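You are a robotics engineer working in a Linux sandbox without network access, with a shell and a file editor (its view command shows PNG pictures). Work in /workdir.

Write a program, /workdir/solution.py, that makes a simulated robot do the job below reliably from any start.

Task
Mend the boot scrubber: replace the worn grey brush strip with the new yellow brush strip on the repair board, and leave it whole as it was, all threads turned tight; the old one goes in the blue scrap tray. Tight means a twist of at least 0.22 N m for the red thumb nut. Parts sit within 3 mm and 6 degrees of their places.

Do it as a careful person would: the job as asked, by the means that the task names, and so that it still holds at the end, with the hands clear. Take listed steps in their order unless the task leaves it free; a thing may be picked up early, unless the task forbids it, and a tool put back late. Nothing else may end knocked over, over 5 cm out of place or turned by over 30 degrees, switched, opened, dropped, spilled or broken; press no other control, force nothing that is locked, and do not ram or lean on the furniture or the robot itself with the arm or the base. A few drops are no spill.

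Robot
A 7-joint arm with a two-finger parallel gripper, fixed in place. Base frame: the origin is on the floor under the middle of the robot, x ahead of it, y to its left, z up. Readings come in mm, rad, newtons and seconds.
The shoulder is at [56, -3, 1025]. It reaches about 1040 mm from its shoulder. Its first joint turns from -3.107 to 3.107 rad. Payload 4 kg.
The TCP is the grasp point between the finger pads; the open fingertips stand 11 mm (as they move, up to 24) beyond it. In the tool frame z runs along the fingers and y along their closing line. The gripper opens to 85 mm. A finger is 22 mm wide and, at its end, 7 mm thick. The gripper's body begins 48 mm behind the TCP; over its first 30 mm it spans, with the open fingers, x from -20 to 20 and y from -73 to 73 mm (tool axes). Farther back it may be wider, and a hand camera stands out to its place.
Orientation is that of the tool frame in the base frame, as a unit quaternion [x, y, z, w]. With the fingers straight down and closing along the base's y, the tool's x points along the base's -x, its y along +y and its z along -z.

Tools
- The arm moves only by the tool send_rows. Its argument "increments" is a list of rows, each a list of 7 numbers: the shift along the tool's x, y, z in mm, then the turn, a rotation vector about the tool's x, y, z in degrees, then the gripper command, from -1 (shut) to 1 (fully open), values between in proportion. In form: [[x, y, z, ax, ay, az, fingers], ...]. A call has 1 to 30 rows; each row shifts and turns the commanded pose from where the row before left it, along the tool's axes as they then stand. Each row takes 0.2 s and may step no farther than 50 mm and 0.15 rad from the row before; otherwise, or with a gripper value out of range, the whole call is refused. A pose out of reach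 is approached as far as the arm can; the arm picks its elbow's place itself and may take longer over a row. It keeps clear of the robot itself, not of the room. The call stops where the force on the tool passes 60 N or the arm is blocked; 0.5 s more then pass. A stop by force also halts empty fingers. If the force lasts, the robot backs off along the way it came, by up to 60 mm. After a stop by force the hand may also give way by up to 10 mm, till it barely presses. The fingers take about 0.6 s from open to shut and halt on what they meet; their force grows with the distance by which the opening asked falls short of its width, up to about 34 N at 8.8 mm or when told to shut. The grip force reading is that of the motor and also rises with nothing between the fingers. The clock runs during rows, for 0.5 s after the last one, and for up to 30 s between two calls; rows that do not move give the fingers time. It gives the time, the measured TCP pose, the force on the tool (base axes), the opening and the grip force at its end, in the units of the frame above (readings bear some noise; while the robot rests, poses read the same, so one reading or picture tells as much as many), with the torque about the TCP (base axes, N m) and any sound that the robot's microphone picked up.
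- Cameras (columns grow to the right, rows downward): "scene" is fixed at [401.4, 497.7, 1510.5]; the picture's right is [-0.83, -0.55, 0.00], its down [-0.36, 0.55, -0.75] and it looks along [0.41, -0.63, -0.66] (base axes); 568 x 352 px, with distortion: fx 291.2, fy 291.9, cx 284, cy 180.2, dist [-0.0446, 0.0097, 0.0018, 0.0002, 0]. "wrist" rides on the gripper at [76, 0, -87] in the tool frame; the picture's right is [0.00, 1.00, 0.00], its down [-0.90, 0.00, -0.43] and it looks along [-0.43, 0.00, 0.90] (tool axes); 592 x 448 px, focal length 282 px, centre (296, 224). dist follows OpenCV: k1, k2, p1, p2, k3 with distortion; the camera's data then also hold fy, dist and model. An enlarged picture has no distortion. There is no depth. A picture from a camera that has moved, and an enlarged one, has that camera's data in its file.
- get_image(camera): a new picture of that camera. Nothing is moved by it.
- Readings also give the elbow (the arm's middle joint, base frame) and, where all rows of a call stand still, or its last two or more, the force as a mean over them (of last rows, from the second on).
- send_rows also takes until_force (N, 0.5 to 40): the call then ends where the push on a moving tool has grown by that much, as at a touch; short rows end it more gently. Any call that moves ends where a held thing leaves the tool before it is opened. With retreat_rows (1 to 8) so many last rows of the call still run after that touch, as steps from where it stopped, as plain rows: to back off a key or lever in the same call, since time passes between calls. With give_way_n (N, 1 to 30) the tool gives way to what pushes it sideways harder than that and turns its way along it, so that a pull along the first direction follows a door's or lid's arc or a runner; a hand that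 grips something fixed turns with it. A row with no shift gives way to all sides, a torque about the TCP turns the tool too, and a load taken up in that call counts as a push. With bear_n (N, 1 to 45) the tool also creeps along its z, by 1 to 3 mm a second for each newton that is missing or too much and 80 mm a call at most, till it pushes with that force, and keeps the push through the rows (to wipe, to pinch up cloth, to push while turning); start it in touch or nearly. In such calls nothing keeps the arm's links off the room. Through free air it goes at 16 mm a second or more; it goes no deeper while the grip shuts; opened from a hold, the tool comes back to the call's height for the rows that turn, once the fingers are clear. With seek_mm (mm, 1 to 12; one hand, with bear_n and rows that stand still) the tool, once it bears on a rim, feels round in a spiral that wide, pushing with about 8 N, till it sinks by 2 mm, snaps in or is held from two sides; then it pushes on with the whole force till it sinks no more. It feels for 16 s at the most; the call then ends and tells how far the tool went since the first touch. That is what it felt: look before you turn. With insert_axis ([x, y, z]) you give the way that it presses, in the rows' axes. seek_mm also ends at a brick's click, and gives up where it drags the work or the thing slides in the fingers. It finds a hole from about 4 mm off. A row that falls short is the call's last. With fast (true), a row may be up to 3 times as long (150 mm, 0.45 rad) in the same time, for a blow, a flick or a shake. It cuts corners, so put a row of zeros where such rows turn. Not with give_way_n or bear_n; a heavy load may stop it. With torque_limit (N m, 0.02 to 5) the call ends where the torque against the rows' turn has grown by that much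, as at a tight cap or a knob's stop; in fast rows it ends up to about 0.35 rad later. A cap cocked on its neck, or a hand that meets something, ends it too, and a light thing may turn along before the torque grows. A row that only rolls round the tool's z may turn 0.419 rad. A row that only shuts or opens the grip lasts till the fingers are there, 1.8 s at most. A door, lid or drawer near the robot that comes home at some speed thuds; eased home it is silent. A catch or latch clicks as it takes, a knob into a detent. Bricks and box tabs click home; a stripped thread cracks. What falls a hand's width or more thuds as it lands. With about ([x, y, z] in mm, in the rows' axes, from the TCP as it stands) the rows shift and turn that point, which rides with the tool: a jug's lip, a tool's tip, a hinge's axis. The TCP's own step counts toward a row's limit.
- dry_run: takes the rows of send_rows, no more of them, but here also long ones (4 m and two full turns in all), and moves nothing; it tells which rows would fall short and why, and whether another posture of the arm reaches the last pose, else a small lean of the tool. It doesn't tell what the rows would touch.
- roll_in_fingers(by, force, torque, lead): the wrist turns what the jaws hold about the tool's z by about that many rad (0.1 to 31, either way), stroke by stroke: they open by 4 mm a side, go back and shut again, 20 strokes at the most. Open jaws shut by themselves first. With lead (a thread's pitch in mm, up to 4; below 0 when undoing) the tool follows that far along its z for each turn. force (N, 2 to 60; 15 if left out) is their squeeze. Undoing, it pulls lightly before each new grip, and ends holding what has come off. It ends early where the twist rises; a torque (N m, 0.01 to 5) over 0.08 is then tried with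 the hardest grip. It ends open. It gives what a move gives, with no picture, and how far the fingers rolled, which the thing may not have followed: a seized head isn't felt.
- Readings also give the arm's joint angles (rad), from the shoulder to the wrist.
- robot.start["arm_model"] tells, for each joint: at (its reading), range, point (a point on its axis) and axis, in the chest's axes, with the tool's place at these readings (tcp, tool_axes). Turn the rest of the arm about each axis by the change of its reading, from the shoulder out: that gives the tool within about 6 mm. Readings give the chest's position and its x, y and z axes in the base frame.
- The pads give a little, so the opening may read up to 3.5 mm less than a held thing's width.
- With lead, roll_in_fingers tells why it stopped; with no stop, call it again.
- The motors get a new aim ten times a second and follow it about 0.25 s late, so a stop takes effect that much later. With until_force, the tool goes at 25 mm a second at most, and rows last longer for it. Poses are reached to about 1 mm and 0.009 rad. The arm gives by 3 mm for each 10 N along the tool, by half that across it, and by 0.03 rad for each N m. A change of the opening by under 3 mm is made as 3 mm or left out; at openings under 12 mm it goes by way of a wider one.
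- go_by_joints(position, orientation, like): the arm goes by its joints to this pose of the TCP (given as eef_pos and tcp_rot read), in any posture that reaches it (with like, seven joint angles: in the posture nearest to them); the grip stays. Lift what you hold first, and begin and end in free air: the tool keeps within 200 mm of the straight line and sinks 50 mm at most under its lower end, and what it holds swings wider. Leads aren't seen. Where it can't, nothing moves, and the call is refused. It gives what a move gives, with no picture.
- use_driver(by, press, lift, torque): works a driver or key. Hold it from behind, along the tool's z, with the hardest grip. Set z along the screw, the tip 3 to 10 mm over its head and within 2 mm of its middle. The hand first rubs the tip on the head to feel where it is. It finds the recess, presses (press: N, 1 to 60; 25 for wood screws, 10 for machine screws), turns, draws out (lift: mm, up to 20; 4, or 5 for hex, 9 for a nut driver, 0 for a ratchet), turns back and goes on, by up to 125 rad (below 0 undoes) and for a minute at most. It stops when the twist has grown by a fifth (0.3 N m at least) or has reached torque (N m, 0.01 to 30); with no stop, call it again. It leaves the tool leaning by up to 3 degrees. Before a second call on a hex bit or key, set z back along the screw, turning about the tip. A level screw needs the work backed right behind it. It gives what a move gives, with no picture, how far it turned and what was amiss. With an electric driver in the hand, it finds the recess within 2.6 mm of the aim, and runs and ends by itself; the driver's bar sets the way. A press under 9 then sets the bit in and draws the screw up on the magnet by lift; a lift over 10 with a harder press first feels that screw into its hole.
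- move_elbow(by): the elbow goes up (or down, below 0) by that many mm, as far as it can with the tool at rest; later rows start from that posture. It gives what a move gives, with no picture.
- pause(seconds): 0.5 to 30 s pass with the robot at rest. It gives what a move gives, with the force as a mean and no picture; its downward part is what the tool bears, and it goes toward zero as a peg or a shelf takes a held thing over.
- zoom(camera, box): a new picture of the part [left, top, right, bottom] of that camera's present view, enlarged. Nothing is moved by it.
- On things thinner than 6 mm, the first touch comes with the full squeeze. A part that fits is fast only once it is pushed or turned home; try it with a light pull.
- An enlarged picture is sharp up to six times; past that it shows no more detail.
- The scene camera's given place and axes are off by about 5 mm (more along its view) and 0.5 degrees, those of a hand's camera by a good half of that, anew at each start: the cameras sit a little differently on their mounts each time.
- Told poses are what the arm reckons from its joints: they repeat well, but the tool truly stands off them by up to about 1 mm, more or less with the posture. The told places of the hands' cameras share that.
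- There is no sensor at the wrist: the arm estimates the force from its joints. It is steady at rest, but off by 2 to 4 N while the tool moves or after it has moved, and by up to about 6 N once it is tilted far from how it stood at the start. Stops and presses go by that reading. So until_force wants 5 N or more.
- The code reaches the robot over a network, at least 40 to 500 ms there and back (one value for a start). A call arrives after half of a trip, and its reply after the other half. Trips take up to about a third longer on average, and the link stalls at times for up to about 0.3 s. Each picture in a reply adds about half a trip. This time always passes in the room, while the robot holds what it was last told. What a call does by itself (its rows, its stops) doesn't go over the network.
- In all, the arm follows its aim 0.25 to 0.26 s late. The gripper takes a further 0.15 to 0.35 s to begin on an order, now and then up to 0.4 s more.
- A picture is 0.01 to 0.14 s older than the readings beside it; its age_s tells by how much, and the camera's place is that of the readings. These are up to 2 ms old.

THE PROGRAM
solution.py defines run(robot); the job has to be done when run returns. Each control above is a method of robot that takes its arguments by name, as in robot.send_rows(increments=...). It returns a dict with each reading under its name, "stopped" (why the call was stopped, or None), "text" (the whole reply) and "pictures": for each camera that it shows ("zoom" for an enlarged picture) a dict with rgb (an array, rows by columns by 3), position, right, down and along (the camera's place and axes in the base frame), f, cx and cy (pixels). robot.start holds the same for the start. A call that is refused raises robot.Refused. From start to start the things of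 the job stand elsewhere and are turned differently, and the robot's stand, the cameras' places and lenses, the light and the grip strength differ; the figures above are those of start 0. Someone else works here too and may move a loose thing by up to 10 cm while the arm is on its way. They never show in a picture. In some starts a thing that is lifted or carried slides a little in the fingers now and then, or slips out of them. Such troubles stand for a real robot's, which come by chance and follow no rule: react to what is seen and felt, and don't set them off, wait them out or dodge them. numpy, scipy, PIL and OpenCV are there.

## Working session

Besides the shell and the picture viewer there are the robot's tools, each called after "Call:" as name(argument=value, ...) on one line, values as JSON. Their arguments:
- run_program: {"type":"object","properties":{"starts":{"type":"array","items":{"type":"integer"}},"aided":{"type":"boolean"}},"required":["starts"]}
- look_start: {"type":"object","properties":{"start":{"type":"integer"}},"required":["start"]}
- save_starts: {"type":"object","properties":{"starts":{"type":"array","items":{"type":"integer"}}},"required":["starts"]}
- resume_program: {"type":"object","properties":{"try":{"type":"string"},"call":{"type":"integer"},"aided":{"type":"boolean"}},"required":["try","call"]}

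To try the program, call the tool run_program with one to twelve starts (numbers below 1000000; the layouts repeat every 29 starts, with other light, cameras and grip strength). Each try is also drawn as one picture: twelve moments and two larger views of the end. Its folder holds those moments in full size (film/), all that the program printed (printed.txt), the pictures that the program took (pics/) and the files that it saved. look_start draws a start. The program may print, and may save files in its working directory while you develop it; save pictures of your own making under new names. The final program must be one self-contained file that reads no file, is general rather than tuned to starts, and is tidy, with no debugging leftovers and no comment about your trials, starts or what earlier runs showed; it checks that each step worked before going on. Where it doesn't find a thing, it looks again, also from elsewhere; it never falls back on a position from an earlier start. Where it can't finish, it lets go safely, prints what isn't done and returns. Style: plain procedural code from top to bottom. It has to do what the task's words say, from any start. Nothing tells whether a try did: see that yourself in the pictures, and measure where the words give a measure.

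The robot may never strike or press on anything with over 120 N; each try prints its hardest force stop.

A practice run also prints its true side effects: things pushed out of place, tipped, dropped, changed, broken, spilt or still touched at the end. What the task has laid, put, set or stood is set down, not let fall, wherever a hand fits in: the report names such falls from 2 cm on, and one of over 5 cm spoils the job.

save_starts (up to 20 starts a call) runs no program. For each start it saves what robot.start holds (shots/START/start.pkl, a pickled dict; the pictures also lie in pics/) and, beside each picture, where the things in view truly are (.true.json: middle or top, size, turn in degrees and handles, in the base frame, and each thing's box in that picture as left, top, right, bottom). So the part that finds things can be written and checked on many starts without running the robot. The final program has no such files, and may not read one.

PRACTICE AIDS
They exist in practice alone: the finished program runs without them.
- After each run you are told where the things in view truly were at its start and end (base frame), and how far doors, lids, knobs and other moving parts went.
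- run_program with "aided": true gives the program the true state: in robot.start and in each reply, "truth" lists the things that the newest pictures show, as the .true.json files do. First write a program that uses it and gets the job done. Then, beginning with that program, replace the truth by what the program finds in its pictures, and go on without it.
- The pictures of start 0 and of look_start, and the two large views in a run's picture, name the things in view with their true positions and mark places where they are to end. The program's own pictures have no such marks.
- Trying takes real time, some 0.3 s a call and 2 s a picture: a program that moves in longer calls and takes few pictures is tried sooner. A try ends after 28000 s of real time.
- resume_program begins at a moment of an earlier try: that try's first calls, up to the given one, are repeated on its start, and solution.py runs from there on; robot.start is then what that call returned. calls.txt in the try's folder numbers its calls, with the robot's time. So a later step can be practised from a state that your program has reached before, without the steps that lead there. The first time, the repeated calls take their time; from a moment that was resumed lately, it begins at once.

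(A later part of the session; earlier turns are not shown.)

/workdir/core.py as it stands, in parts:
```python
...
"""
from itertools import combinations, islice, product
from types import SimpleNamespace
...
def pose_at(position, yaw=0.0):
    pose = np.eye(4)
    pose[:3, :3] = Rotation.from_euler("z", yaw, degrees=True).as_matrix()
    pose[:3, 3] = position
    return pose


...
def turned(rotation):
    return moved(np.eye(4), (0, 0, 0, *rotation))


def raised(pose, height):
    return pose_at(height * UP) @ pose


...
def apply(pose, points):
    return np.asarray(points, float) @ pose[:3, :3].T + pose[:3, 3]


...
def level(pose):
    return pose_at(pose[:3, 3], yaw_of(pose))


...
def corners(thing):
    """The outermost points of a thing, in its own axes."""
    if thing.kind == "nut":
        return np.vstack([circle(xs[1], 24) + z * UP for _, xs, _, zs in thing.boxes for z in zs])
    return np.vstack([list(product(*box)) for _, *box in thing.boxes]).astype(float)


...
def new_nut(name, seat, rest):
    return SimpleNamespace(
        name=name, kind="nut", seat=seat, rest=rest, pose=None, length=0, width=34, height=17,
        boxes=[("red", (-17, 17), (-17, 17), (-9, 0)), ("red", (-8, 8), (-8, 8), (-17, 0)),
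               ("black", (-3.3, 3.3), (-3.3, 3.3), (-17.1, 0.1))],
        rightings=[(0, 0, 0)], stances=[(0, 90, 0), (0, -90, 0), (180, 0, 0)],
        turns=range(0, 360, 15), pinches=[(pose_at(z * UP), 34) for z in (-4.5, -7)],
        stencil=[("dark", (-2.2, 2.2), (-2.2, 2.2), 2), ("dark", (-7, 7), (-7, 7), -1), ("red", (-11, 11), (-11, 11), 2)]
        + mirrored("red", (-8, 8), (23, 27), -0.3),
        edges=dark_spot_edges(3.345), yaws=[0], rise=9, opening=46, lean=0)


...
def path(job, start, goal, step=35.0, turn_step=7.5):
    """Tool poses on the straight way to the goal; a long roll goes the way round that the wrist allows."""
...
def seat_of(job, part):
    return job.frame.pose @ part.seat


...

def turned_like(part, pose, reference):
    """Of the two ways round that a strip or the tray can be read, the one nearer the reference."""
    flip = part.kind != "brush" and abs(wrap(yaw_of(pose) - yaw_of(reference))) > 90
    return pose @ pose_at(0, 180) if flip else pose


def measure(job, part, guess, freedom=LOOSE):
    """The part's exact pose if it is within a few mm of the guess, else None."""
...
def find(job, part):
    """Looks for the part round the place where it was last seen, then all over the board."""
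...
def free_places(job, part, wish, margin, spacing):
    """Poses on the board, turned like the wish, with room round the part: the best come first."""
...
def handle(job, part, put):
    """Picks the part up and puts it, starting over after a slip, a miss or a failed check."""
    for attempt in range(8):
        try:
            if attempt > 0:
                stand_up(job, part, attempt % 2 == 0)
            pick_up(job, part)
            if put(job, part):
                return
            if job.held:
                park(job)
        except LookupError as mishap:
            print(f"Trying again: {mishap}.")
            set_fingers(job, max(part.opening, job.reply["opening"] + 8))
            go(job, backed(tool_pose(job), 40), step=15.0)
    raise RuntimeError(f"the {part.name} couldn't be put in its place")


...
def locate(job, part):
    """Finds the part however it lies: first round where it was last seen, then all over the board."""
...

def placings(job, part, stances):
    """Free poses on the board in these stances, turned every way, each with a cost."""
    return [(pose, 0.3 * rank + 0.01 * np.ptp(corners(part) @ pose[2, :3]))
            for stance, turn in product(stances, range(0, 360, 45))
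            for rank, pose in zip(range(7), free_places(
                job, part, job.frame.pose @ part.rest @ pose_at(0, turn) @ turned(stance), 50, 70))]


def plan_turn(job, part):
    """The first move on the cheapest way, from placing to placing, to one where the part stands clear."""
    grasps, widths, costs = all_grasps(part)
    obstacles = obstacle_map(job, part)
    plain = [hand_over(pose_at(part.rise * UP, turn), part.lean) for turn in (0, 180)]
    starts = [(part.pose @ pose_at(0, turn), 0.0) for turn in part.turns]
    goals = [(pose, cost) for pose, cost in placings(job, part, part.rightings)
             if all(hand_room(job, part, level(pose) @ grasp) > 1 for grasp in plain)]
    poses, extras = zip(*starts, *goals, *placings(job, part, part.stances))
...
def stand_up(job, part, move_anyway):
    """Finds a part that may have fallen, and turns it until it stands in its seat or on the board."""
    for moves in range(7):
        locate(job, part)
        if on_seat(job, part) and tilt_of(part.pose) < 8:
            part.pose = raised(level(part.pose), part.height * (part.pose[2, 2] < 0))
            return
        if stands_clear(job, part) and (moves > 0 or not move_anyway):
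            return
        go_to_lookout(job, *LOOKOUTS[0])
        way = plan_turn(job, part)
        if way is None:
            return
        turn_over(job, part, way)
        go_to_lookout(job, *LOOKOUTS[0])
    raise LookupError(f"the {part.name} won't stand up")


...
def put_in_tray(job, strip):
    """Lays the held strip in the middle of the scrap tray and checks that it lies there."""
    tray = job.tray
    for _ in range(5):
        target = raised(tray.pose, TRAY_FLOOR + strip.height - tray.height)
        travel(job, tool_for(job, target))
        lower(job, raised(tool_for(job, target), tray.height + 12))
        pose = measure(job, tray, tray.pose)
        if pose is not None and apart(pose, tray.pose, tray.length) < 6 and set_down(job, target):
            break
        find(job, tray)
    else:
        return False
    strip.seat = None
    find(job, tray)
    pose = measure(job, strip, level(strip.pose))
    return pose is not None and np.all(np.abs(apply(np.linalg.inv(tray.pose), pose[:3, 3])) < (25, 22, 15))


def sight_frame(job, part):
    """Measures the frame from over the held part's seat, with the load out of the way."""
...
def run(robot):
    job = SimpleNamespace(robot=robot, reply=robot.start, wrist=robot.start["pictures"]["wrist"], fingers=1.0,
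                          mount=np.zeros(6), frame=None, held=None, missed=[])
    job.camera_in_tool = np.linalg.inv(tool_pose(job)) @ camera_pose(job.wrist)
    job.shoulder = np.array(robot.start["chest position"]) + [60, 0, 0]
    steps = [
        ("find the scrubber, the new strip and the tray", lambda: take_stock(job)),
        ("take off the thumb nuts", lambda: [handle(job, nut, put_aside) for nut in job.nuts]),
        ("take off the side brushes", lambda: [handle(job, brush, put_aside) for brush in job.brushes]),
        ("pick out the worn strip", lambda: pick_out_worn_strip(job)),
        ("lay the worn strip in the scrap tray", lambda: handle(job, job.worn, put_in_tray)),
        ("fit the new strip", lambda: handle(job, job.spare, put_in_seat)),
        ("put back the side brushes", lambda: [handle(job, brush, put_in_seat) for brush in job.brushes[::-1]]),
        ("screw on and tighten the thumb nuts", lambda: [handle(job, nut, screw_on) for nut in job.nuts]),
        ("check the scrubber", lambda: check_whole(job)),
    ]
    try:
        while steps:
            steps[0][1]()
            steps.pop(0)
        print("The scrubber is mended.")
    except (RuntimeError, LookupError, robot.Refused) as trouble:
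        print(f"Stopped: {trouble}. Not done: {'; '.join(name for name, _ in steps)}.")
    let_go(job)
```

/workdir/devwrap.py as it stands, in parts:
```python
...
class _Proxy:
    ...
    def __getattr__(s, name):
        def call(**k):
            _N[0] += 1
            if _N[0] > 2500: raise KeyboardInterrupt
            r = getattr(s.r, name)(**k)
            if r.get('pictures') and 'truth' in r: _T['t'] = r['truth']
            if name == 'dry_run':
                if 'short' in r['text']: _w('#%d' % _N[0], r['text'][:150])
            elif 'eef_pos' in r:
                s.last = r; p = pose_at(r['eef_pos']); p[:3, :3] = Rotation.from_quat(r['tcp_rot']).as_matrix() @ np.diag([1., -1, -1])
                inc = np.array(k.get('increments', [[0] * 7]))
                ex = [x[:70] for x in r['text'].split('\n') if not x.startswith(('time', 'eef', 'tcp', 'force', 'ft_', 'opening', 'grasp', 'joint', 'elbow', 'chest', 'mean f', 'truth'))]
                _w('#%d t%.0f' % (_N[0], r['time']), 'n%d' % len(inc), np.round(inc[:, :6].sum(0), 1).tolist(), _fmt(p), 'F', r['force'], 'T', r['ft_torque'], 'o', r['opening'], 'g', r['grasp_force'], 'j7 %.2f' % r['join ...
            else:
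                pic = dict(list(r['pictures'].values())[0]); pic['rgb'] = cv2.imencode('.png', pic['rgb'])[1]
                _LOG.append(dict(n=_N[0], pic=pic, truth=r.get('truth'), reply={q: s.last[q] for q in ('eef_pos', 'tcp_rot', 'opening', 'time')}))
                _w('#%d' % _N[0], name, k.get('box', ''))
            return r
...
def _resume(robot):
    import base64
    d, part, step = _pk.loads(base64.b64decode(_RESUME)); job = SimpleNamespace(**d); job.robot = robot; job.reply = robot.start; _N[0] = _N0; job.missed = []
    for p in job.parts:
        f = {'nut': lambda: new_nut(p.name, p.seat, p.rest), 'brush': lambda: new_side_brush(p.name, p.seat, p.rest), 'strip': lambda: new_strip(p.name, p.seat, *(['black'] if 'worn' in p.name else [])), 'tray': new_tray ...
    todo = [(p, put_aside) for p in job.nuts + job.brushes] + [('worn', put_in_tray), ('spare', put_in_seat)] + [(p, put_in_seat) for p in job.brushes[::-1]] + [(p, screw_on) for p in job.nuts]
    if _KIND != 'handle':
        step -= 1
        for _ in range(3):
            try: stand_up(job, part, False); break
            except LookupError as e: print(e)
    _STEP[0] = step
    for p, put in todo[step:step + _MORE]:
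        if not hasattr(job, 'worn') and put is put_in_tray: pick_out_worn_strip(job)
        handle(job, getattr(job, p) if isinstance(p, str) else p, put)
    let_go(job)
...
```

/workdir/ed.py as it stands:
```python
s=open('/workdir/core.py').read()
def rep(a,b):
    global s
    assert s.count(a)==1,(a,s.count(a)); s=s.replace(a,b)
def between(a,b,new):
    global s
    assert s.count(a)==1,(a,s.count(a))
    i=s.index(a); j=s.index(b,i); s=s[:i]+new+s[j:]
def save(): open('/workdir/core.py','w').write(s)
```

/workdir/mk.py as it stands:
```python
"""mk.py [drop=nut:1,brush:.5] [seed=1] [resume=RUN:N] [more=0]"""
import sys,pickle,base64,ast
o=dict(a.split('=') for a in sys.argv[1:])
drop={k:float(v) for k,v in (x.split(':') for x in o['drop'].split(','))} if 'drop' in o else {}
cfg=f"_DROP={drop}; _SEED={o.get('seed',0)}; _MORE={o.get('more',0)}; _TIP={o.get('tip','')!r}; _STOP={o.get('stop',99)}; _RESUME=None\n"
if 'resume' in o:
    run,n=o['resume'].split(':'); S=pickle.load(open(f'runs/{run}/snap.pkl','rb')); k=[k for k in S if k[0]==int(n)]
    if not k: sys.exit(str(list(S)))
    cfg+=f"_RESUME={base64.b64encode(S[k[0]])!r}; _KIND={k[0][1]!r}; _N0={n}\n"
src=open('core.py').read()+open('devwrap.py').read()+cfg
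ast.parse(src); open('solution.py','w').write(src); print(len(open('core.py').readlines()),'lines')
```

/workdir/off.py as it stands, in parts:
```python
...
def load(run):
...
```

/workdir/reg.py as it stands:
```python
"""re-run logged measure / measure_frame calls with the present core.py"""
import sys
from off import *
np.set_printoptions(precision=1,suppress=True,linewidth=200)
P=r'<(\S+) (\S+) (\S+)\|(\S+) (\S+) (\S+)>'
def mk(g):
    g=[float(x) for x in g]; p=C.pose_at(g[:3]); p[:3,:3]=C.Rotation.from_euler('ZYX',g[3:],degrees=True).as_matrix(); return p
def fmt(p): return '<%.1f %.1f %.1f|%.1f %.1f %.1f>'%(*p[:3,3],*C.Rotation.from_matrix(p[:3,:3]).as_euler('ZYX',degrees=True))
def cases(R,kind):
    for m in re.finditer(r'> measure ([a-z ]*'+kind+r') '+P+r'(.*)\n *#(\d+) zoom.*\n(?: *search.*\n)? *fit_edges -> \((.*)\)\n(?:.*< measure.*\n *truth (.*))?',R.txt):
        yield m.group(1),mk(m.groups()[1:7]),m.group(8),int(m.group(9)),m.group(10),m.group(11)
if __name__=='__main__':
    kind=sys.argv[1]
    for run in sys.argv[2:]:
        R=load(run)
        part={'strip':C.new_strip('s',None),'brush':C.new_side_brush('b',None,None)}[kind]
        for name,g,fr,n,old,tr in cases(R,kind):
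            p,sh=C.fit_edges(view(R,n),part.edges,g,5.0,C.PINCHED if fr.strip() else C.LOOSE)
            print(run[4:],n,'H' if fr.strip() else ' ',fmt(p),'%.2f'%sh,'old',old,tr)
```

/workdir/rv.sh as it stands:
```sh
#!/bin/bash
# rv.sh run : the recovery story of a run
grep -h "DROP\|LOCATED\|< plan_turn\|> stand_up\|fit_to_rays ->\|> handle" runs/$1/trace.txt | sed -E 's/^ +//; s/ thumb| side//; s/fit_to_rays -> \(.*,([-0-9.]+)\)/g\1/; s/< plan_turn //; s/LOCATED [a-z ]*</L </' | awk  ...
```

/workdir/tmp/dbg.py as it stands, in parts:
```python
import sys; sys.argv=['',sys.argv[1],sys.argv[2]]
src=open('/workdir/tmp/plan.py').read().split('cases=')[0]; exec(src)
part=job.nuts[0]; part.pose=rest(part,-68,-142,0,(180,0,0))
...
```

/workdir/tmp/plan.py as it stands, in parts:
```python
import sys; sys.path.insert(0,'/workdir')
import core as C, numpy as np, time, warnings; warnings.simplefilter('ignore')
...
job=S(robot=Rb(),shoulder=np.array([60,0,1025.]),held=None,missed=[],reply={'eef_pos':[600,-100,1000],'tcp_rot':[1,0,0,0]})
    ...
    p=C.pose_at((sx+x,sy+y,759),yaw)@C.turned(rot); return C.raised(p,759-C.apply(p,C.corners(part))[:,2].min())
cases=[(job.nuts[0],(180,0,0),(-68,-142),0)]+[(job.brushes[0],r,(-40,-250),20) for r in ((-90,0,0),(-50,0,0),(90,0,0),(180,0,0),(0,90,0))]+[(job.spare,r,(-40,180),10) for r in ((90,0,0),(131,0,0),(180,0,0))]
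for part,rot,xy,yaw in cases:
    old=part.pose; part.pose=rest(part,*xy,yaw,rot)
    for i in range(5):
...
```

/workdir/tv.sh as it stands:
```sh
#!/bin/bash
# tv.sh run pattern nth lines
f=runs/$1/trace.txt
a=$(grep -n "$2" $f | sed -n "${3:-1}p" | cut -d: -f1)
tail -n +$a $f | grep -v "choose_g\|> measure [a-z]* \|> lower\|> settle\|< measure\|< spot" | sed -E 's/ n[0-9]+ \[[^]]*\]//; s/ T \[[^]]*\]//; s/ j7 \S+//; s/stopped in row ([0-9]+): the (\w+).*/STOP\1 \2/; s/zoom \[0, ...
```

```bash
cd /workdir && cat > tmp/e.py <<'E'
import sys; sys.path.insert(0,'/workdir')
from ed import *
rep("stances=[(0, 90, 0), (0, -90, 0), (180, 0, 0)],","stances=[(0, 90, 0), (180, 0, 0)],")
between("def placings(job, part, stances):","def plan_turn",'''def placings(job, part, stances):
    """Free poses all over the board in these stances, turned every way; tight and tall ones cost more."""
    wishes = [job.frame.pose @ part.rest @ pose_at(0, turn) @ turned(stance)
              for stance, turn in product(stances, range(0, 360, 45))]
    return [(pose, min(0.25 * rank, 2) + 0.01 * np.ptp(corners(part) @ pose[2, :3]))
            for wish in wishes for rank, pose in enumerate(free_places(job, part, wish, 50, 40 + part.height))]


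''')
save()
s=open('tmp/plan.py').read()
s=s.replace("    old=part.pose; part.pose=rest","    for p in job.brushes: p.pose=C.seat_of(job,p) if part.kind=='nut' else C.raised(job.frame.pose@p.rest,p.height)\n    old=part.pose; part.pose=rest")
s=s.replace("(-68,-142),0)]","(-68,-142),0),(job.nuts[1],(180,0,0),(60,135),0)]").replace("(-40,180),10","(-40,180),0")
open('tmp/plan.py','w').write(s)
E
python3 tmp/e.py; export OMP_NUM_THREADS=1; (timeout 570 python3 -u tmp/plan.py 600 -40 > tmp/p1.txt 2>&1 & timeout 570 python3 -u tmp/plan.py 750 -190 > tmp/p2.txt 2>&1; wait); cat tmp/p1.txt; echo; cat tmp/p2.txt
```

```text
thumb nut (180, 0, 0) w 34 at [ -8.   0. -26.] lean 45 -> 45 <570.0 -225.0 759.1|0.0 0.0 180.0> 12.9s
thumb nut (180, 0, 0) w 34 at [-14.   0. -22.] lean 65 -> 25 <510.0 -225.0 776.0|180.0 90.0 0.0> 12.7s
thumb nut (180, 0, 0) w 34 at [10. -0.  9.] lean 40 -> 50 <570.0 -230.0 776.1|-135.0 0.0 0.0> 12.1s
humb nut (180, 0, 0) w 34 at [ -3.   0. -26.] lean 10 -> 10 <460.0 -220.0 759.1|0.0 0.0 180.0> 11.9s
humb nut (180, 0, 0) w 34 at [-12.   0. -23.] lean 60 -> 30 <450.0 -210.0 776.0|135.0 90.0 0.0> 11.8s
humb nut (180, 0, 0) w 34 at [10. -0.  9.] lean 40 -> 50 <460.0 -220.0 776.1|-135.0 0.0 0.0> 12.0s
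side brush (-90, 0, 0) w 72 at [ -0. -15. -36.] lean 0 -> 40 <540.0 -245.0 816.8|-45.0 0.0 -50.0> 15.9s
side brush (-90, 0, 0) w 30 at [4. 0. 8.] lean 50 -> 0 <560.0 -290.0 831.0|0.0 0.0 0.0> 15.6s
side brush (-50, 0, 0) w 30 at [-4.  0.  8.] lean 50 -> 0 <560.0 -290.0 831.0|0.0 0.0 0.0> 14.3s
side brush (90, 0, 0) w 72 at [ -7.   6. -36.] lean 25 -> 65 <560.0 -255.0 859.0|90.0 90.0 0.0> 14.1s
side brush (90, 0, 0) w 30 at [-9.  0.  6.] lean 45 -> 45 <560.0 -290.0 831.0|0.0 0.0 0.0> 18.3s
side brush (180, 0, 0) w 30 at [ -9.   0. -71.] lean 45 -> 45 <545.0 -265.0 859.0|45.0 90.0 0.0> 18.2s
side brush (180, 0, 0) w 30 at [-10.   0.   5.] lean 40 -> 50 <560.0 -290.0 831.0|0.0 0.0 0.0> 19.9s
side brush (0, 90, 0) w 30 at [ -9.   0. -71.] lean 45 -> 45 <545.0 -265.0 859.0|45.0 90.0 0.0> 19.7s
side brush (0, 90, 0) w 30 at [-10.   0.   5.] lean 40 -> 50 <560.0 -290.0 831.0|0.0 0.0 0.0> 19.2s
 (90, 0, 0) w 38 at [ 56. -30.   1.] lean 30 -> 60 <500.0 -350.0 784.1|180.0 0.0 -35.0> 26.3s
 (131, 0, 0) w 18 at [ 95. -33.  -9.] lean 45 -> 57 <500.0 -350.0 784.1|180.0 0.0 -35.0> 26.0s
 (180, 0, 0) w 36 at [-95.   0. -29.] lean 20 -> 52 <500.0 115.0 781.9|0.0 0.0 -131.0> 28.3s
 (180, 0, 0) w 18 at [106. -31.  -9.] lean 41 -> 55 <500.0 -350.0 784.1|180.0 0.0 -35.0> 25.3s

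thumb nut (180, 0, 0) w 34 at [-12.   0. -23.] lean 60 -> 30 <560.0 -25.0 776.0|45.0 90.0 0.0> 9.7s
thumb nut (180, 0, 0) w 34 at [-13.   0.   6.] lean 25 -> 65 <720.0 -375.0 776.1|0.0 0.0 0.0> 9.6s
humb nut (180, 0, 0) w 34 at [-12.   0. -23.] lean 60 -> 30 <585.0 -150.0 776.0|-90.0 90.0 0.0> 9.8s
humb nut (180, 0, 0) w 34 at [-13.   0.   6.] lean 25 -> 65 <610.0 -370.0 776.1|0.0 0.0 0.0> 9.7s
side brush (-90, 0, 0) w 72 at [ -4.  -4. -36.] lean 45 -> 45 <595.0 -405.0 859.0|180.0 90.0 0.0> 12.6s
side brush (-90, 0, 0) w 30 at [-9.  0.  6.] lean 45 -> 45 <710.0 -440.0 831.0|0.0 0.0 0.0> 12.4s
side brush (-50, 0, 0) w 30 at [-7. -0.  7.] lean 51 -> 10 <680.0 -400.0 831.0|-45.0 0.0 0.0> 12.4s
side brush (90, 0, 0) w 72 at [ -7.   6. -36.] lean 25 -> 65 <710.0 -405.0 859.0|90.0 90.0 0.0> 12.1s
side brush (90, 0, 0) w 30 at [-9.  0.  6.] lean 45 -> 45 <710.0 -440.0 831.0|0.0 0.0 0.0> 13.2s
side brush (180, 0, 0) w 30 at [ -9.   0. -71.] lean 45 -> 45 <620.0 -40.0 859.0|90.0 90.0 0.0> 12.4s
side brush (180, 0, 0) w 30 at [-9.  0.  6.] lean 45 -> 45 <710.0 -440.0 831.0|0.0 0.0 0.0> 11.4s
side brush (0, 90, 0) w 30 at [-10.   0. -70.] lean 40 -> 40 <620.0 -40.0 859.0|90.0 90.0 0.0> 11.7s
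side brush (0, 90, 0) w 30 at [-9.  0.  6.] lean 45 -> 45 <710.0 -440.0 831.0|0.0 0.0 0.0> 15.1s
 (90, 0, 0) w 38 at [ 56. -30.   1.] lean 30 -> 60 <650.0 -500.0 784.1|180.0 0.0 -35.0> 22.5s
 (131, 0, 0) w 18 at [-103.   32.   -9.] lean 55 -> 64 <650.0 -500.0 784.1|0.0 0.0 35.0> 22.3s
 (180, 0, 0) w 36 at [-95.   0. -29.] lean 20 -> 52 <650.0 -35.0 781.9|0.0 0.0 -131.0> 23.3s
 (180, 0, 0) w 18 at [ 99. -29.  -9.] lean 41 -> 55 <650.0 -500.0 784.1|180.0 0.0 -35.0> 20.9s
```

```bash
cd /workdir && for r in 124 126 128 129; do python3 - <<E
import pickle
S=pickle.load(open('runs/036_start$r/snap.pkl','rb')); print($r,[(k[0],pickle.loads(v)[1].name[:7]) for k,v in S.items() if k[1]=='stand_up'])
E
done
```

```text
124 [(212, 'left si'), (601, 'left si'), (890, 'worn st'), (960, 'worn st'), (1051, 'worn st'), (1369, 'worn st'), (1679, 'worn st'), (1982, 'worn st'), (2284, 'worn st')]
126 [(188, 'right s'), (262, 'worn st'), (418, 'worn st'), (524, 'worn st'), (627, 'worn st'), (732, 'worn st'), (839, 'worn st'), (944, 'worn st')]
128 [(196, 'right s'), (318, 'worn st'), (422, 'new str'), (491, 'left si'), (606, 'right s')]
129 [(192, 'right s'), (333, 'right s'), (367, 'right s'), (401, 'right s'), (435, 'right s'), (469, 'right s'), (503, 'right s')]
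```

```bash
cd /workdir && sed -i 's/_N\[0\] > 2500/_N[0] > 1700/' devwrap.py && python3 mk.py drop=strip:1.0,brush:0.5 seed=3
```

```text
1539 lines
```

Call:
run_program(starts=[124,126,128,129], aided=true)

```text
start 124: the program ran to its end; ended at 1653 s after 935 calls; force stops 0; side effects: bs worn was dropped, not set down; picture: runs/037_start124/film.png
truly, at the start (base frame, mm): yellow brush strip middle [569.0, -190.0, 786.0], turned -90.0 degrees; yellow brush strip middle [625.0, -15.0, 778.0], turned 0.0 degrees; yellow brush strip middle [677.0, -190.0, 786.0], turned -90.0 degrees; yellow brush strip middle [731.0, -190.0, 786.0], turned -90.0 degrees; black side brush middle [650.0, -106.0, 821.0], turned -90.0 degrees; black side brush middle [650.0, -275.0, 821.0], turned 90.0 degrees; red thumb nut middle [650.0, -95.0, 865.0], turned -90.0 degrees; red thumb nut middle [650.0, -285.0, 865.0], turned -90.0 degrees; worn grey brush strip middle [623.0, -190.0, 785.0], turned -90.0 degrees; scrap tray top [625.0, 88.0, 763.0], turned -90.0 degrees; yellow duster middle [548.0, 279.0, 767.0], its own corners [[456.0, 313.0, 751.0], [458.0, 230.0, 759.0], [640.0, 277.0, 751.0], [559.0, 384.0, 751.0]], 28% lying open
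truly, at the end (base frame, mm): yellow brush strip middle [569.0, -190.0, 786.0], turned -90.0 degrees; yellow brush strip middle [625.0, -15.0, 778.0], turned 0.0 degrees; yellow brush strip middle [677.0, -191.0, 786.0], turned -90.0 degrees; yellow brush strip middle [731.0, -191.0, 786.0], turned -90.0 degrees; black side brush middle [495.0, -235.0, 795.0], turned 0.0 degrees; black side brush middle [609.0, -425.0, 795.0], turned 90.0 degrees; red thumb nut middle [480.0, -95.0, 767.0], turned 126.0 degrees; red thumb nut middle [618.0, -376.0, 767.0], turned 28.0 degrees; worn grey brush strip middle [555.0, -513.0, 781.0], turned -180.0 degrees; scrap tray top [552.0, -534.0, 763.0], turned 90.0 degrees; boot scrubber frame middle [650.0, -190.0, 813.0], turned -90.0 degrees; repair board middle [625.0, -190.0, 754.0], turned -90.0 degrees; blue scrap tray middle [552.0, -534.0, 774.0], turned 90.0 degrees
test drop right side brush <633.7 -346.7 955.2|-0.3 -0.0 -0.2>
Trying again: the right side brush was dropped.
test drop left side brush <485.7 -235.9 942.8|-90.0 0.2 -0.1>
Trying again: the left side brush was dropped.
test drop worn strip <623.6 78.0 911.3|176.5 -0.7 -0.7>
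Trying again: the worn strip was dropped.
Trying again: the fingers can't get round the worn strip.
Trying again: the fingers can't get round the worn strip.
Trying again: the fingers can't get round the worn strip.
Trying again: the fingers can't get round the worn strip.
Trying again: the fingers can't get round the worn strip.
Trying again: the fingers missed the worn strip.
Trying again: the fingers can't get round the worn strip.
Stopped: the worn strip couldn't be put in its place. Not done: lay the worn strip in the scrap tray; fit the new strip; put back the side brushes; screw on and tighten the thumb nuts; check the scrubber.
calls 935 time 1652.8

start 126: the program ran to its end; ended at 1312 s after 706 calls; force stops 0; side effects: bs worn was dropped, not set down; picture: runs/037_start126/film.png
truly, at the start (base frame, mm): yellow brush strip middle [569.0, -140.0, 786.0], turned -90.0 degrees; yellow brush strip middle [625.0, 35.0, 778.0], turned 0.0 degrees; yellow brush strip middle [677.0, -140.0, 786.0], turned -90.0 degrees; yellow brush strip middle [731.0, -140.0, 786.0], turned -90.0 degrees; black side brush middle [650.0, -56.0, 821.0], turned -90.0 degrees; black side brush middle [650.0, -225.0, 821.0], turned 90.0 degrees; red thumb nut middle [650.0, -45.0, 865.0], turned -90.0 degrees; red thumb nut middle [650.0, -235.0, 865.0], turned -90.0 degrees; worn grey brush strip middle [623.0, -140.0, 785.0], turned -90.0 degrees; scrap tray top [625.0, 138.0, 763.0], turned -90.0 degrees; repair board middle [625.0, -140.0, 754.0], turned -90.0 degrees
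truly, at the end (base frame, mm): yellow brush strip middle [568.0, -140.0, 786.0], turned -90.0 degrees; yellow brush strip middle [623.0, -140.0, 786.0], turned -90.0 degrees; yellow brush strip middle [676.0, -140.0, 786.0], turned -90.0 degrees; yellow brush strip middle [731.0, -140.0, 786.0], turned -90.0 degrees; black side brush middle [649.0, -56.0, 821.0], turned -90.0 degrees; black side brush middle [650.0, -225.0, 821.0], turned 90.0 degrees; red thumb nut middle [650.0, -45.0, 865.0], turned -131.0 degrees; red thumb nut middle [649.0, -235.0, 865.0], turned 101.0 degrees; worn grey brush strip middle [624.0, 138.0, 781.0], turned 0.0 degrees; scrap tray top [625.0, 138.0, 763.0], turned -90.0 degrees; boot scrubber frame middle [649.0, -140.0, 813.0], turned -90.0 degrees; repair board middle [625.0, -140.0, 754.0], turned -90.0 degrees; blue scrap tray middle [625.0, 138.0, 774.0], turned -90.0 degrees
test drop worn strip <624.4 137.4 906.9|180.0 0.0 0.0>
Trying again: the worn strip was dropped.
Trying again: the fingers can't get round the worn strip.
test drop new strip <623.4 35.1 895.6|-0.0 -0.4 -0.2>
Trying again: the new strip was dropped.
The right thumb nut is tight at about 0.42 N m.
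The left thumb nut is tight at about 0.50 N m.
The scrubber is mended.
calls 706 time 1311.8

start 128: the program ran to its end; ended at 1382 s after 700 calls; force stops 0; side effects: none; picture: runs/037_start128/film.png
truly, at the start (base frame, mm): yellow brush strip middle [569.0, -40.0, 786.0], turned -90.0 degrees; yellow brush strip middle [625.0, 135.0, 778.0], turned 0.0 degrees; yellow brush strip middle [677.0, -40.0, 786.0], turned -90.0 degrees; yellow brush strip middle [731.0, -40.0, 786.0], turned -90.0 degrees; black side brush middle [650.0, 44.0, 821.0], turned -90.0 degrees; black side brush middle [650.0, -125.0, 821.0], turned 90.0 degrees; red thumb nut middle [650.0, 55.0, 865.0], turned -90.0 degrees; red thumb nut middle [650.0, -135.0, 865.0], turned -90.0 degrees; worn grey brush strip middle [623.0, -40.0, 785.0], turned -90.0 degrees; scrap tray top [625.0, 238.0, 763.0], turned -90.0 degrees; repair board middle [625.0, -40.0, 754.0], turned -90.0 degrees; boot scrubber frame middle [650.0, -40.0, 813.0], turned -90.0 degrees
truly, at the end (base frame, mm): yellow brush strip middle [569.0, -40.0, 786.0], turned -90.0 degrees; yellow brush strip middle [624.0, -40.0, 786.0], turned -90.0 degrees; yellow brush strip middle [677.0, -41.0, 786.0], turned -90.0 degrees; yellow brush strip middle [731.0, -41.0, 786.0], turned -90.0 degrees; black side brush middle [651.0, 43.0, 821.0], turned -90.0 degrees; black side brush middle [650.0, -125.0, 821.0], turned 90.0 degrees; red thumb nut middle [650.0, 54.0, 865.0], turned 103.0 degrees; red thumb nut middle [650.0, -136.0, 865.0], turned -149.0 degrees; worn grey brush strip middle [624.0, 238.0, 781.0], turned -180.0 degrees; scrap tray top [625.0, 238.0, 763.0], turned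 -90.0 degrees; boot scrubber frame middle [650.0, -41.0, 813.0], turned -90.0 degrees; repair board middle [625.0, -40.0, 754.0], turned -90.0 degrees; blue scrap tray middle [625.0, 238.0, 774.0], turned -90.0 degrees
test drop worn strip <623.6 -19.9 912.1|96.3 -1.2 1.0>
Trying again: the worn strip was dropped.
test drop new strip <625.0 134.1 885.1|0.1 0.3 -0.1>
Trying again: the new strip was dropped.
The right thumb nut is tight at about 0.50 N m.
The left thumb nut is tight at about 0.45 N m.
The scrubber is mended.
calls 700 time 1381.7

start 129: the program ran to its end; ended at 1729 s after 828 calls; force stops 0; side effects: none; picture: runs/037_start129/film.png
truly, at the start (base frame, mm): yellow brush strip middle [619.0, -90.0, 786.0], turned -90.0 degrees; yellow brush strip middle [675.0, 85.0, 778.0], turned 0.0 degrees; yellow brush strip middle [727.0, -90.0, 786.0], turned -90.0 degrees; yellow brush strip middle [781.0, -90.0, 786.0], turned -90.0 degrees; black side brush middle [700.0, -6.0, 821.0], turned -90.0 degrees; black side brush middle [700.0, -175.0, 821.0], turned 90.0 degrees; red thumb nut middle [700.0, 5.0, 865.0], turned -90.0 degrees; red thumb nut middle [700.0, -185.0, 865.0], turned -90.0 degrees; worn grey brush strip middle [673.0, -90.0, 785.0], turned -90.0 degrees; scrap tray top [675.0, 188.0, 763.0], turned -90.0 degrees
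truly, at the end (base frame, mm): yellow brush strip middle [620.0, -89.0, 786.0], turned -90.0 degrees; yellow brush strip middle [673.0, -90.0, 786.0], turned -91.0 degrees; yellow brush strip middle [727.0, -90.0, 786.0], turned -90.0 degrees; yellow brush strip middle [781.0, -90.0, 786.0], turned -90.0 degrees; black side brush middle [701.0, -5.0, 821.0], turned -90.0 degrees; black side brush middle [701.0, -175.0, 821.0], turned 90.0 degrees; red thumb nut middle [701.0, 5.0, 865.0], turned -126.0 degrees; red thumb nut middle [700.0, -185.0, 865.0], turned -133.0 degrees; worn grey brush strip middle [675.0, 188.0, 781.0], turned 0.0 degrees; scrap tray top [675.0, 188.0, 763.0], turned -90.0 degrees; boot scrubber frame middle [700.0, -90.0, 813.0], turned -90.0 degrees; repair board middle [675.0, -90.0, 754.0], turned -90.0 degrees; blue scrap tray middle [675.0, 188.0, 774.0], turned -90.0 degrees
test drop worn strip <673.0 -38.3 912.0|105.6 -3.2 0.7>
Trying again: the worn strip was dropped.
test drop new strip <673.3 -84.9 912.6|-87.3 0.3 -0.3>
Trying again: the new strip was dropped.
test drop left side brush <627.8 -89.4 961.9|-140.2 -4.2 0.4>
Trying again: the left side brush was dropped.
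The right thumb nut is tight at about 0.42 N m.
The left thumb nut is tight at about 0.55 N m.
The scrubber is mended.
calls 828 time 1729.2
```

```bash
cd /workdir; ./rv.sh 037_start124 3 26 | cut -c1-200; ./rv.sh 037_start126 5 14 | cut -c1-200
```

```text
> handle left nut put_aside
> handle right brush put_aside
DROP right brush <633.7 -346.7 955.2|-0.3 -0.0 -0.2>
> stand_up right brush False g0.94 g0.95
L <640.1 -331.5 840.5|-1.4 4.6 -16.6> c [ 637.1 -332.1  803.2] tilt 17 z 759.4 852.8 | truth [638.0, -331.0, 802.0] 17 [753.0, 852.0] cpu 10
way w30 tool <634.8 -329.2 848.1|9.4 -28.8 -19.0> lean 34 -> <609.4 -465.6 831.1|-0.0 0.0 0.0> lean 35 g0.94 g0.95
L <610.4 -466.2 830.8|-0.2 -0.2 -0.4> c [ 610.6 -456.5  794.8] tilt 0 z 758.4 831.3 | truth [611.0, -455.0, 795.0] 0 [759.0, 831.0] cpu 10
> handle left brush put_aside
DROP left brush <485.7 -235.9 942.8|-90.0 0.2 -0.1>
> stand_up left brush False g0.96 g0.98
L <519.9 -235.1 829.7|-90.6 0.1 -29.8> c [ 510.6 -235.   793.5] tilt 30 z 759.6 837.3 | truth [512.0, -235.0, 793.0] 29 [749.0, 836.0] cpu 10
way w30 tool <523.5 -228.4 835.9|94.4 8.6 30.2> lean 31 -> <484.6 -235.5 831.1|-90.0 0.0 0.0> lean 10 g0.85 g0.92
L <484.3 -236.1 832.2|-90.1 0.0 4.9> c [ 497.3 -236.1  797.1] tilt 5 z 759.1 833.5 | truth [495.0, -236.0, 795.0] 0 [759.0, 831.0] cpu 11
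> handle worn strip put_in_tray
DROP worn strip <623.6 78.0 911.3|176.5 -0.7 -0.7>
> stand_up worn strip False g0.74 g0.88
L <624.0 75.8 780.5|176.1 0.1 0.8> c [624.   75.8 781.5] tilt 1 z 761.9 800.8 | truth [624.0, 76.0, 781.0] 0 [763.0, 800.0] cpu 10
way w36 tool <621.4 76.1 787.3|-4.0 4.9 -0.8> lean 5 -> <554.4 -510.5 777.1|0.0 0.0 0.0> lean 5
> stand_up worn strip True g0.76 g0.87
L <623.8 76.3 781.0|176.0 -0.0 2.7> c [623.8  76.4 782. ] tilt 3 z 762.1 801.6 | truth [624.0, 76.0, 781.0] 0 [763.0, 800.0] cpu 10
way w36 tool <625.0 76.8 792.2|-3.0 -19.9 -2.8> lean 20 -> <654.4 -510.6 777.1|-180.0 0.0 0.0> lean 20
> stand_up worn strip False g0.66 g0.91
L <624.3 69.2 781.5|-3.1 -0.2 2.0> c [624.3  69.1 782.5] tilt 2 z 762.5 802.2 | truth [624.0, 70.0, 781.0] 0 [763.0, 800.0] cpu 10
way w36 tool <724.1 63.6 788.4|-3.1 -0.2 2.0> lean 2 -> <554.4 -510.5 777.1|-180.0 0.0 0.0> lean 0 g0.70 g0.76
L <555.4 -509.4 780.6|-179.8 0.5 12.6> c [ 555.4 -509.1  781.5] tilt 13 z 758.1 803.5 | truth [556.0, -511.0, 781.0] 0 [763.0, 800.0] cpu 9
> stand_up worn strip True g0.71 g0.75

> handle left brush put_aside
> handle worn strip put_in_tray
DROP worn strip <624.4 137.4 906.9|180.0 0.0 0.0>
> stand_up worn strip False g0.84 g0.87
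L <624.7 137.4 783.0|-0.0 0.1 -1.9> c [624.7 137.5 784. ] tilt 2 z 764.2 803.5 | truth [625.0, 138.0, 781.0] 0 [763.0, 800.0] cpu 9
> stand_up worn strip True g0.83 g0.86
L <625.2 137.6 783.0|-0.0 0.3 -2.5> c [625.2 137.7 784. ] tilt 3 z 763.7 803.9 | truth [625.0, 138.0, 781.0] 0 [763.0, 800.0] cpu 9
way w36 tool <629.2 137.9 789.6|-0.0 0.3 -2.5> lean 3 -> <466.7 9.8 777.3|90.1 0.0 0.0> lean 0 g0.87 g0.89
L <466.2 9.7 778.4|-90.2 -0.4 2.0> c [466.2   9.7 779.4] tilt 2 z 759.0 799.3 | truth [466.0, 10.0, 777.0] 0 [759.0, 796.0] cpu 10
> handle new strip put_in_seat
DROP new strip <623.4 35.1 895.6|-0.0 -0.4 -0.2>
> stand_up new strip False g0.83 g0.87
L <624.5 34.3 777.4|0.5 -0.1 -0.8> c [624.5  34.3 778.4] tilt 1 z 759.1 797.6 | truth [624.0, 34.0, 778.0] 0 [759.0, 798.0] cpu 10
> handle left brush put_in_seat
```

View /workdir/runs/037_start124/film.png

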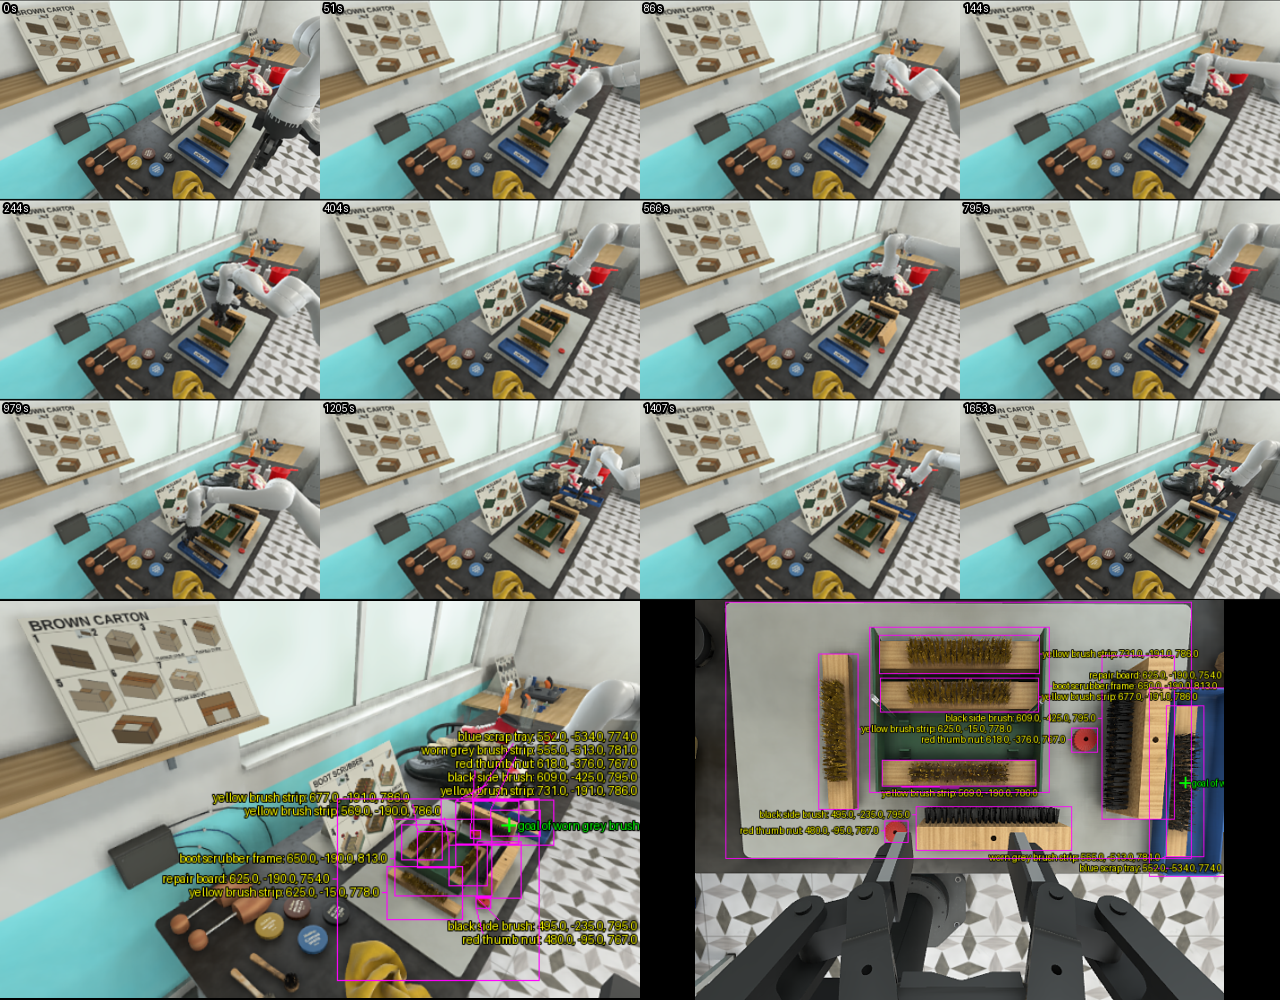

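```bash
cd /workdir && cat > tmp/e.py <<'E'
import sys; sys.path.insert(0,'/workdir')
from ed import *
rep("""from itertools import combinations""","""from contextlib import suppress
from itertools import combinations""")
rep("frame=None, held=None, missed=[])","frame=None, worn=None, held=None, missed=[])")
rep("""def turned_like(part, pose, reference):""",'''def is_scrapped(job, part):
    """Whether the part is the worn strip and lies down inside the scrap tray."""
    points = apply(np.linalg.inv(job.tray.pose) @ part.pose, corners(part))
    room = (job.tray.length / 2 + 3, job.tray.width / 2 + 3)
    return part is job.worn and np.all(np.abs(points[:, :2]) < room) and points[:, 2].max() < 22


def turned_like(part, pose, reference):''')
rep("""                stand_up(job, part, attempt % 2 == 0)
""","""                stand_up(job, part, attempt % 2 == 0)
                if is_scrapped(job, part):
                    return
""")
rep("""    for moves in range(7):
        locate(job, part)
""","""    for moves in range(7):
        if part is job.worn:
            with suppress(LookupError):
                find(job, job.tray)
        locate(job, part)
        if is_scrapped(job, part):
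            return
""")
rep("""    pose = measure(job, strip, level(strip.pose))
    return pose is not None and np.all(np.abs(apply(np.linalg.inv(tray.pose), pose[:3, 3])) < (25, 22, 15))
""","""    pose = measure(job, strip, level(strip.pose))
    if pose is not None:
        strip.pose = pose
    return pose is not None and is_scrapped(job, strip)
""")
save()
E
python3 tmp/e.py; sed -i "s/if not hasattr(job, 'worn') and put/if not getattr(job, 'worn', None) and put/; s/job.missed = \[\]/job.missed = []; job.worn = getattr(job, 'worn', None)/" devwrap.py; python3 mk.py drop=brush:0.4,strip:0.3,nut:0.15 seed=5; grep -h "tight at" runs/03[67]*/printed.txt | awk '{print $8}' | tr '\n' ' '; ./tv.sh 037_start129 "> tighten" 2 30 >/dev/null; grep -A22 "> tighten" runs/037_start129/trace.txt | grep -o "T \[.*g [0-9.]*" | awk '{printf "%s(%s) ",$4,$8}'
```

```text
1556 lines
about about about about about about about about 0.03](0.0) 0.04](0.2) 0.04](0.1) 0.12](0.0) 0.16](0.1) 0.25](0.0) 0.01](0.1) 0.02](0.1) 0.0](44.5) 0.46](44.9) 0.51](44.6) 0.53](44.9) 0.53](44.6) 0.09](0.1) -0.01](0.1) -0.06](0.0) 0.08](0.0) 0.07](0.1) 0.06](0.1) 0.08](0.1) 0.14](0.1) 0.09](0.0) 0.11](45.3) 0.01](45.2) 0.18](44.6) 0.27](44.4) 0.07](44.9) -0.04](45.4) 0.15](0.0) 0.15](0.0) 0.09](0.0) 0.18](0.1) 0.12](0.1) 0.1](0.1) 0.11](0.0) 0.33](0.1) 0.26](44.4) 1.05](44.6) 0.92](44.7) 0.25](0.0) 0.05](0.1) 
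```

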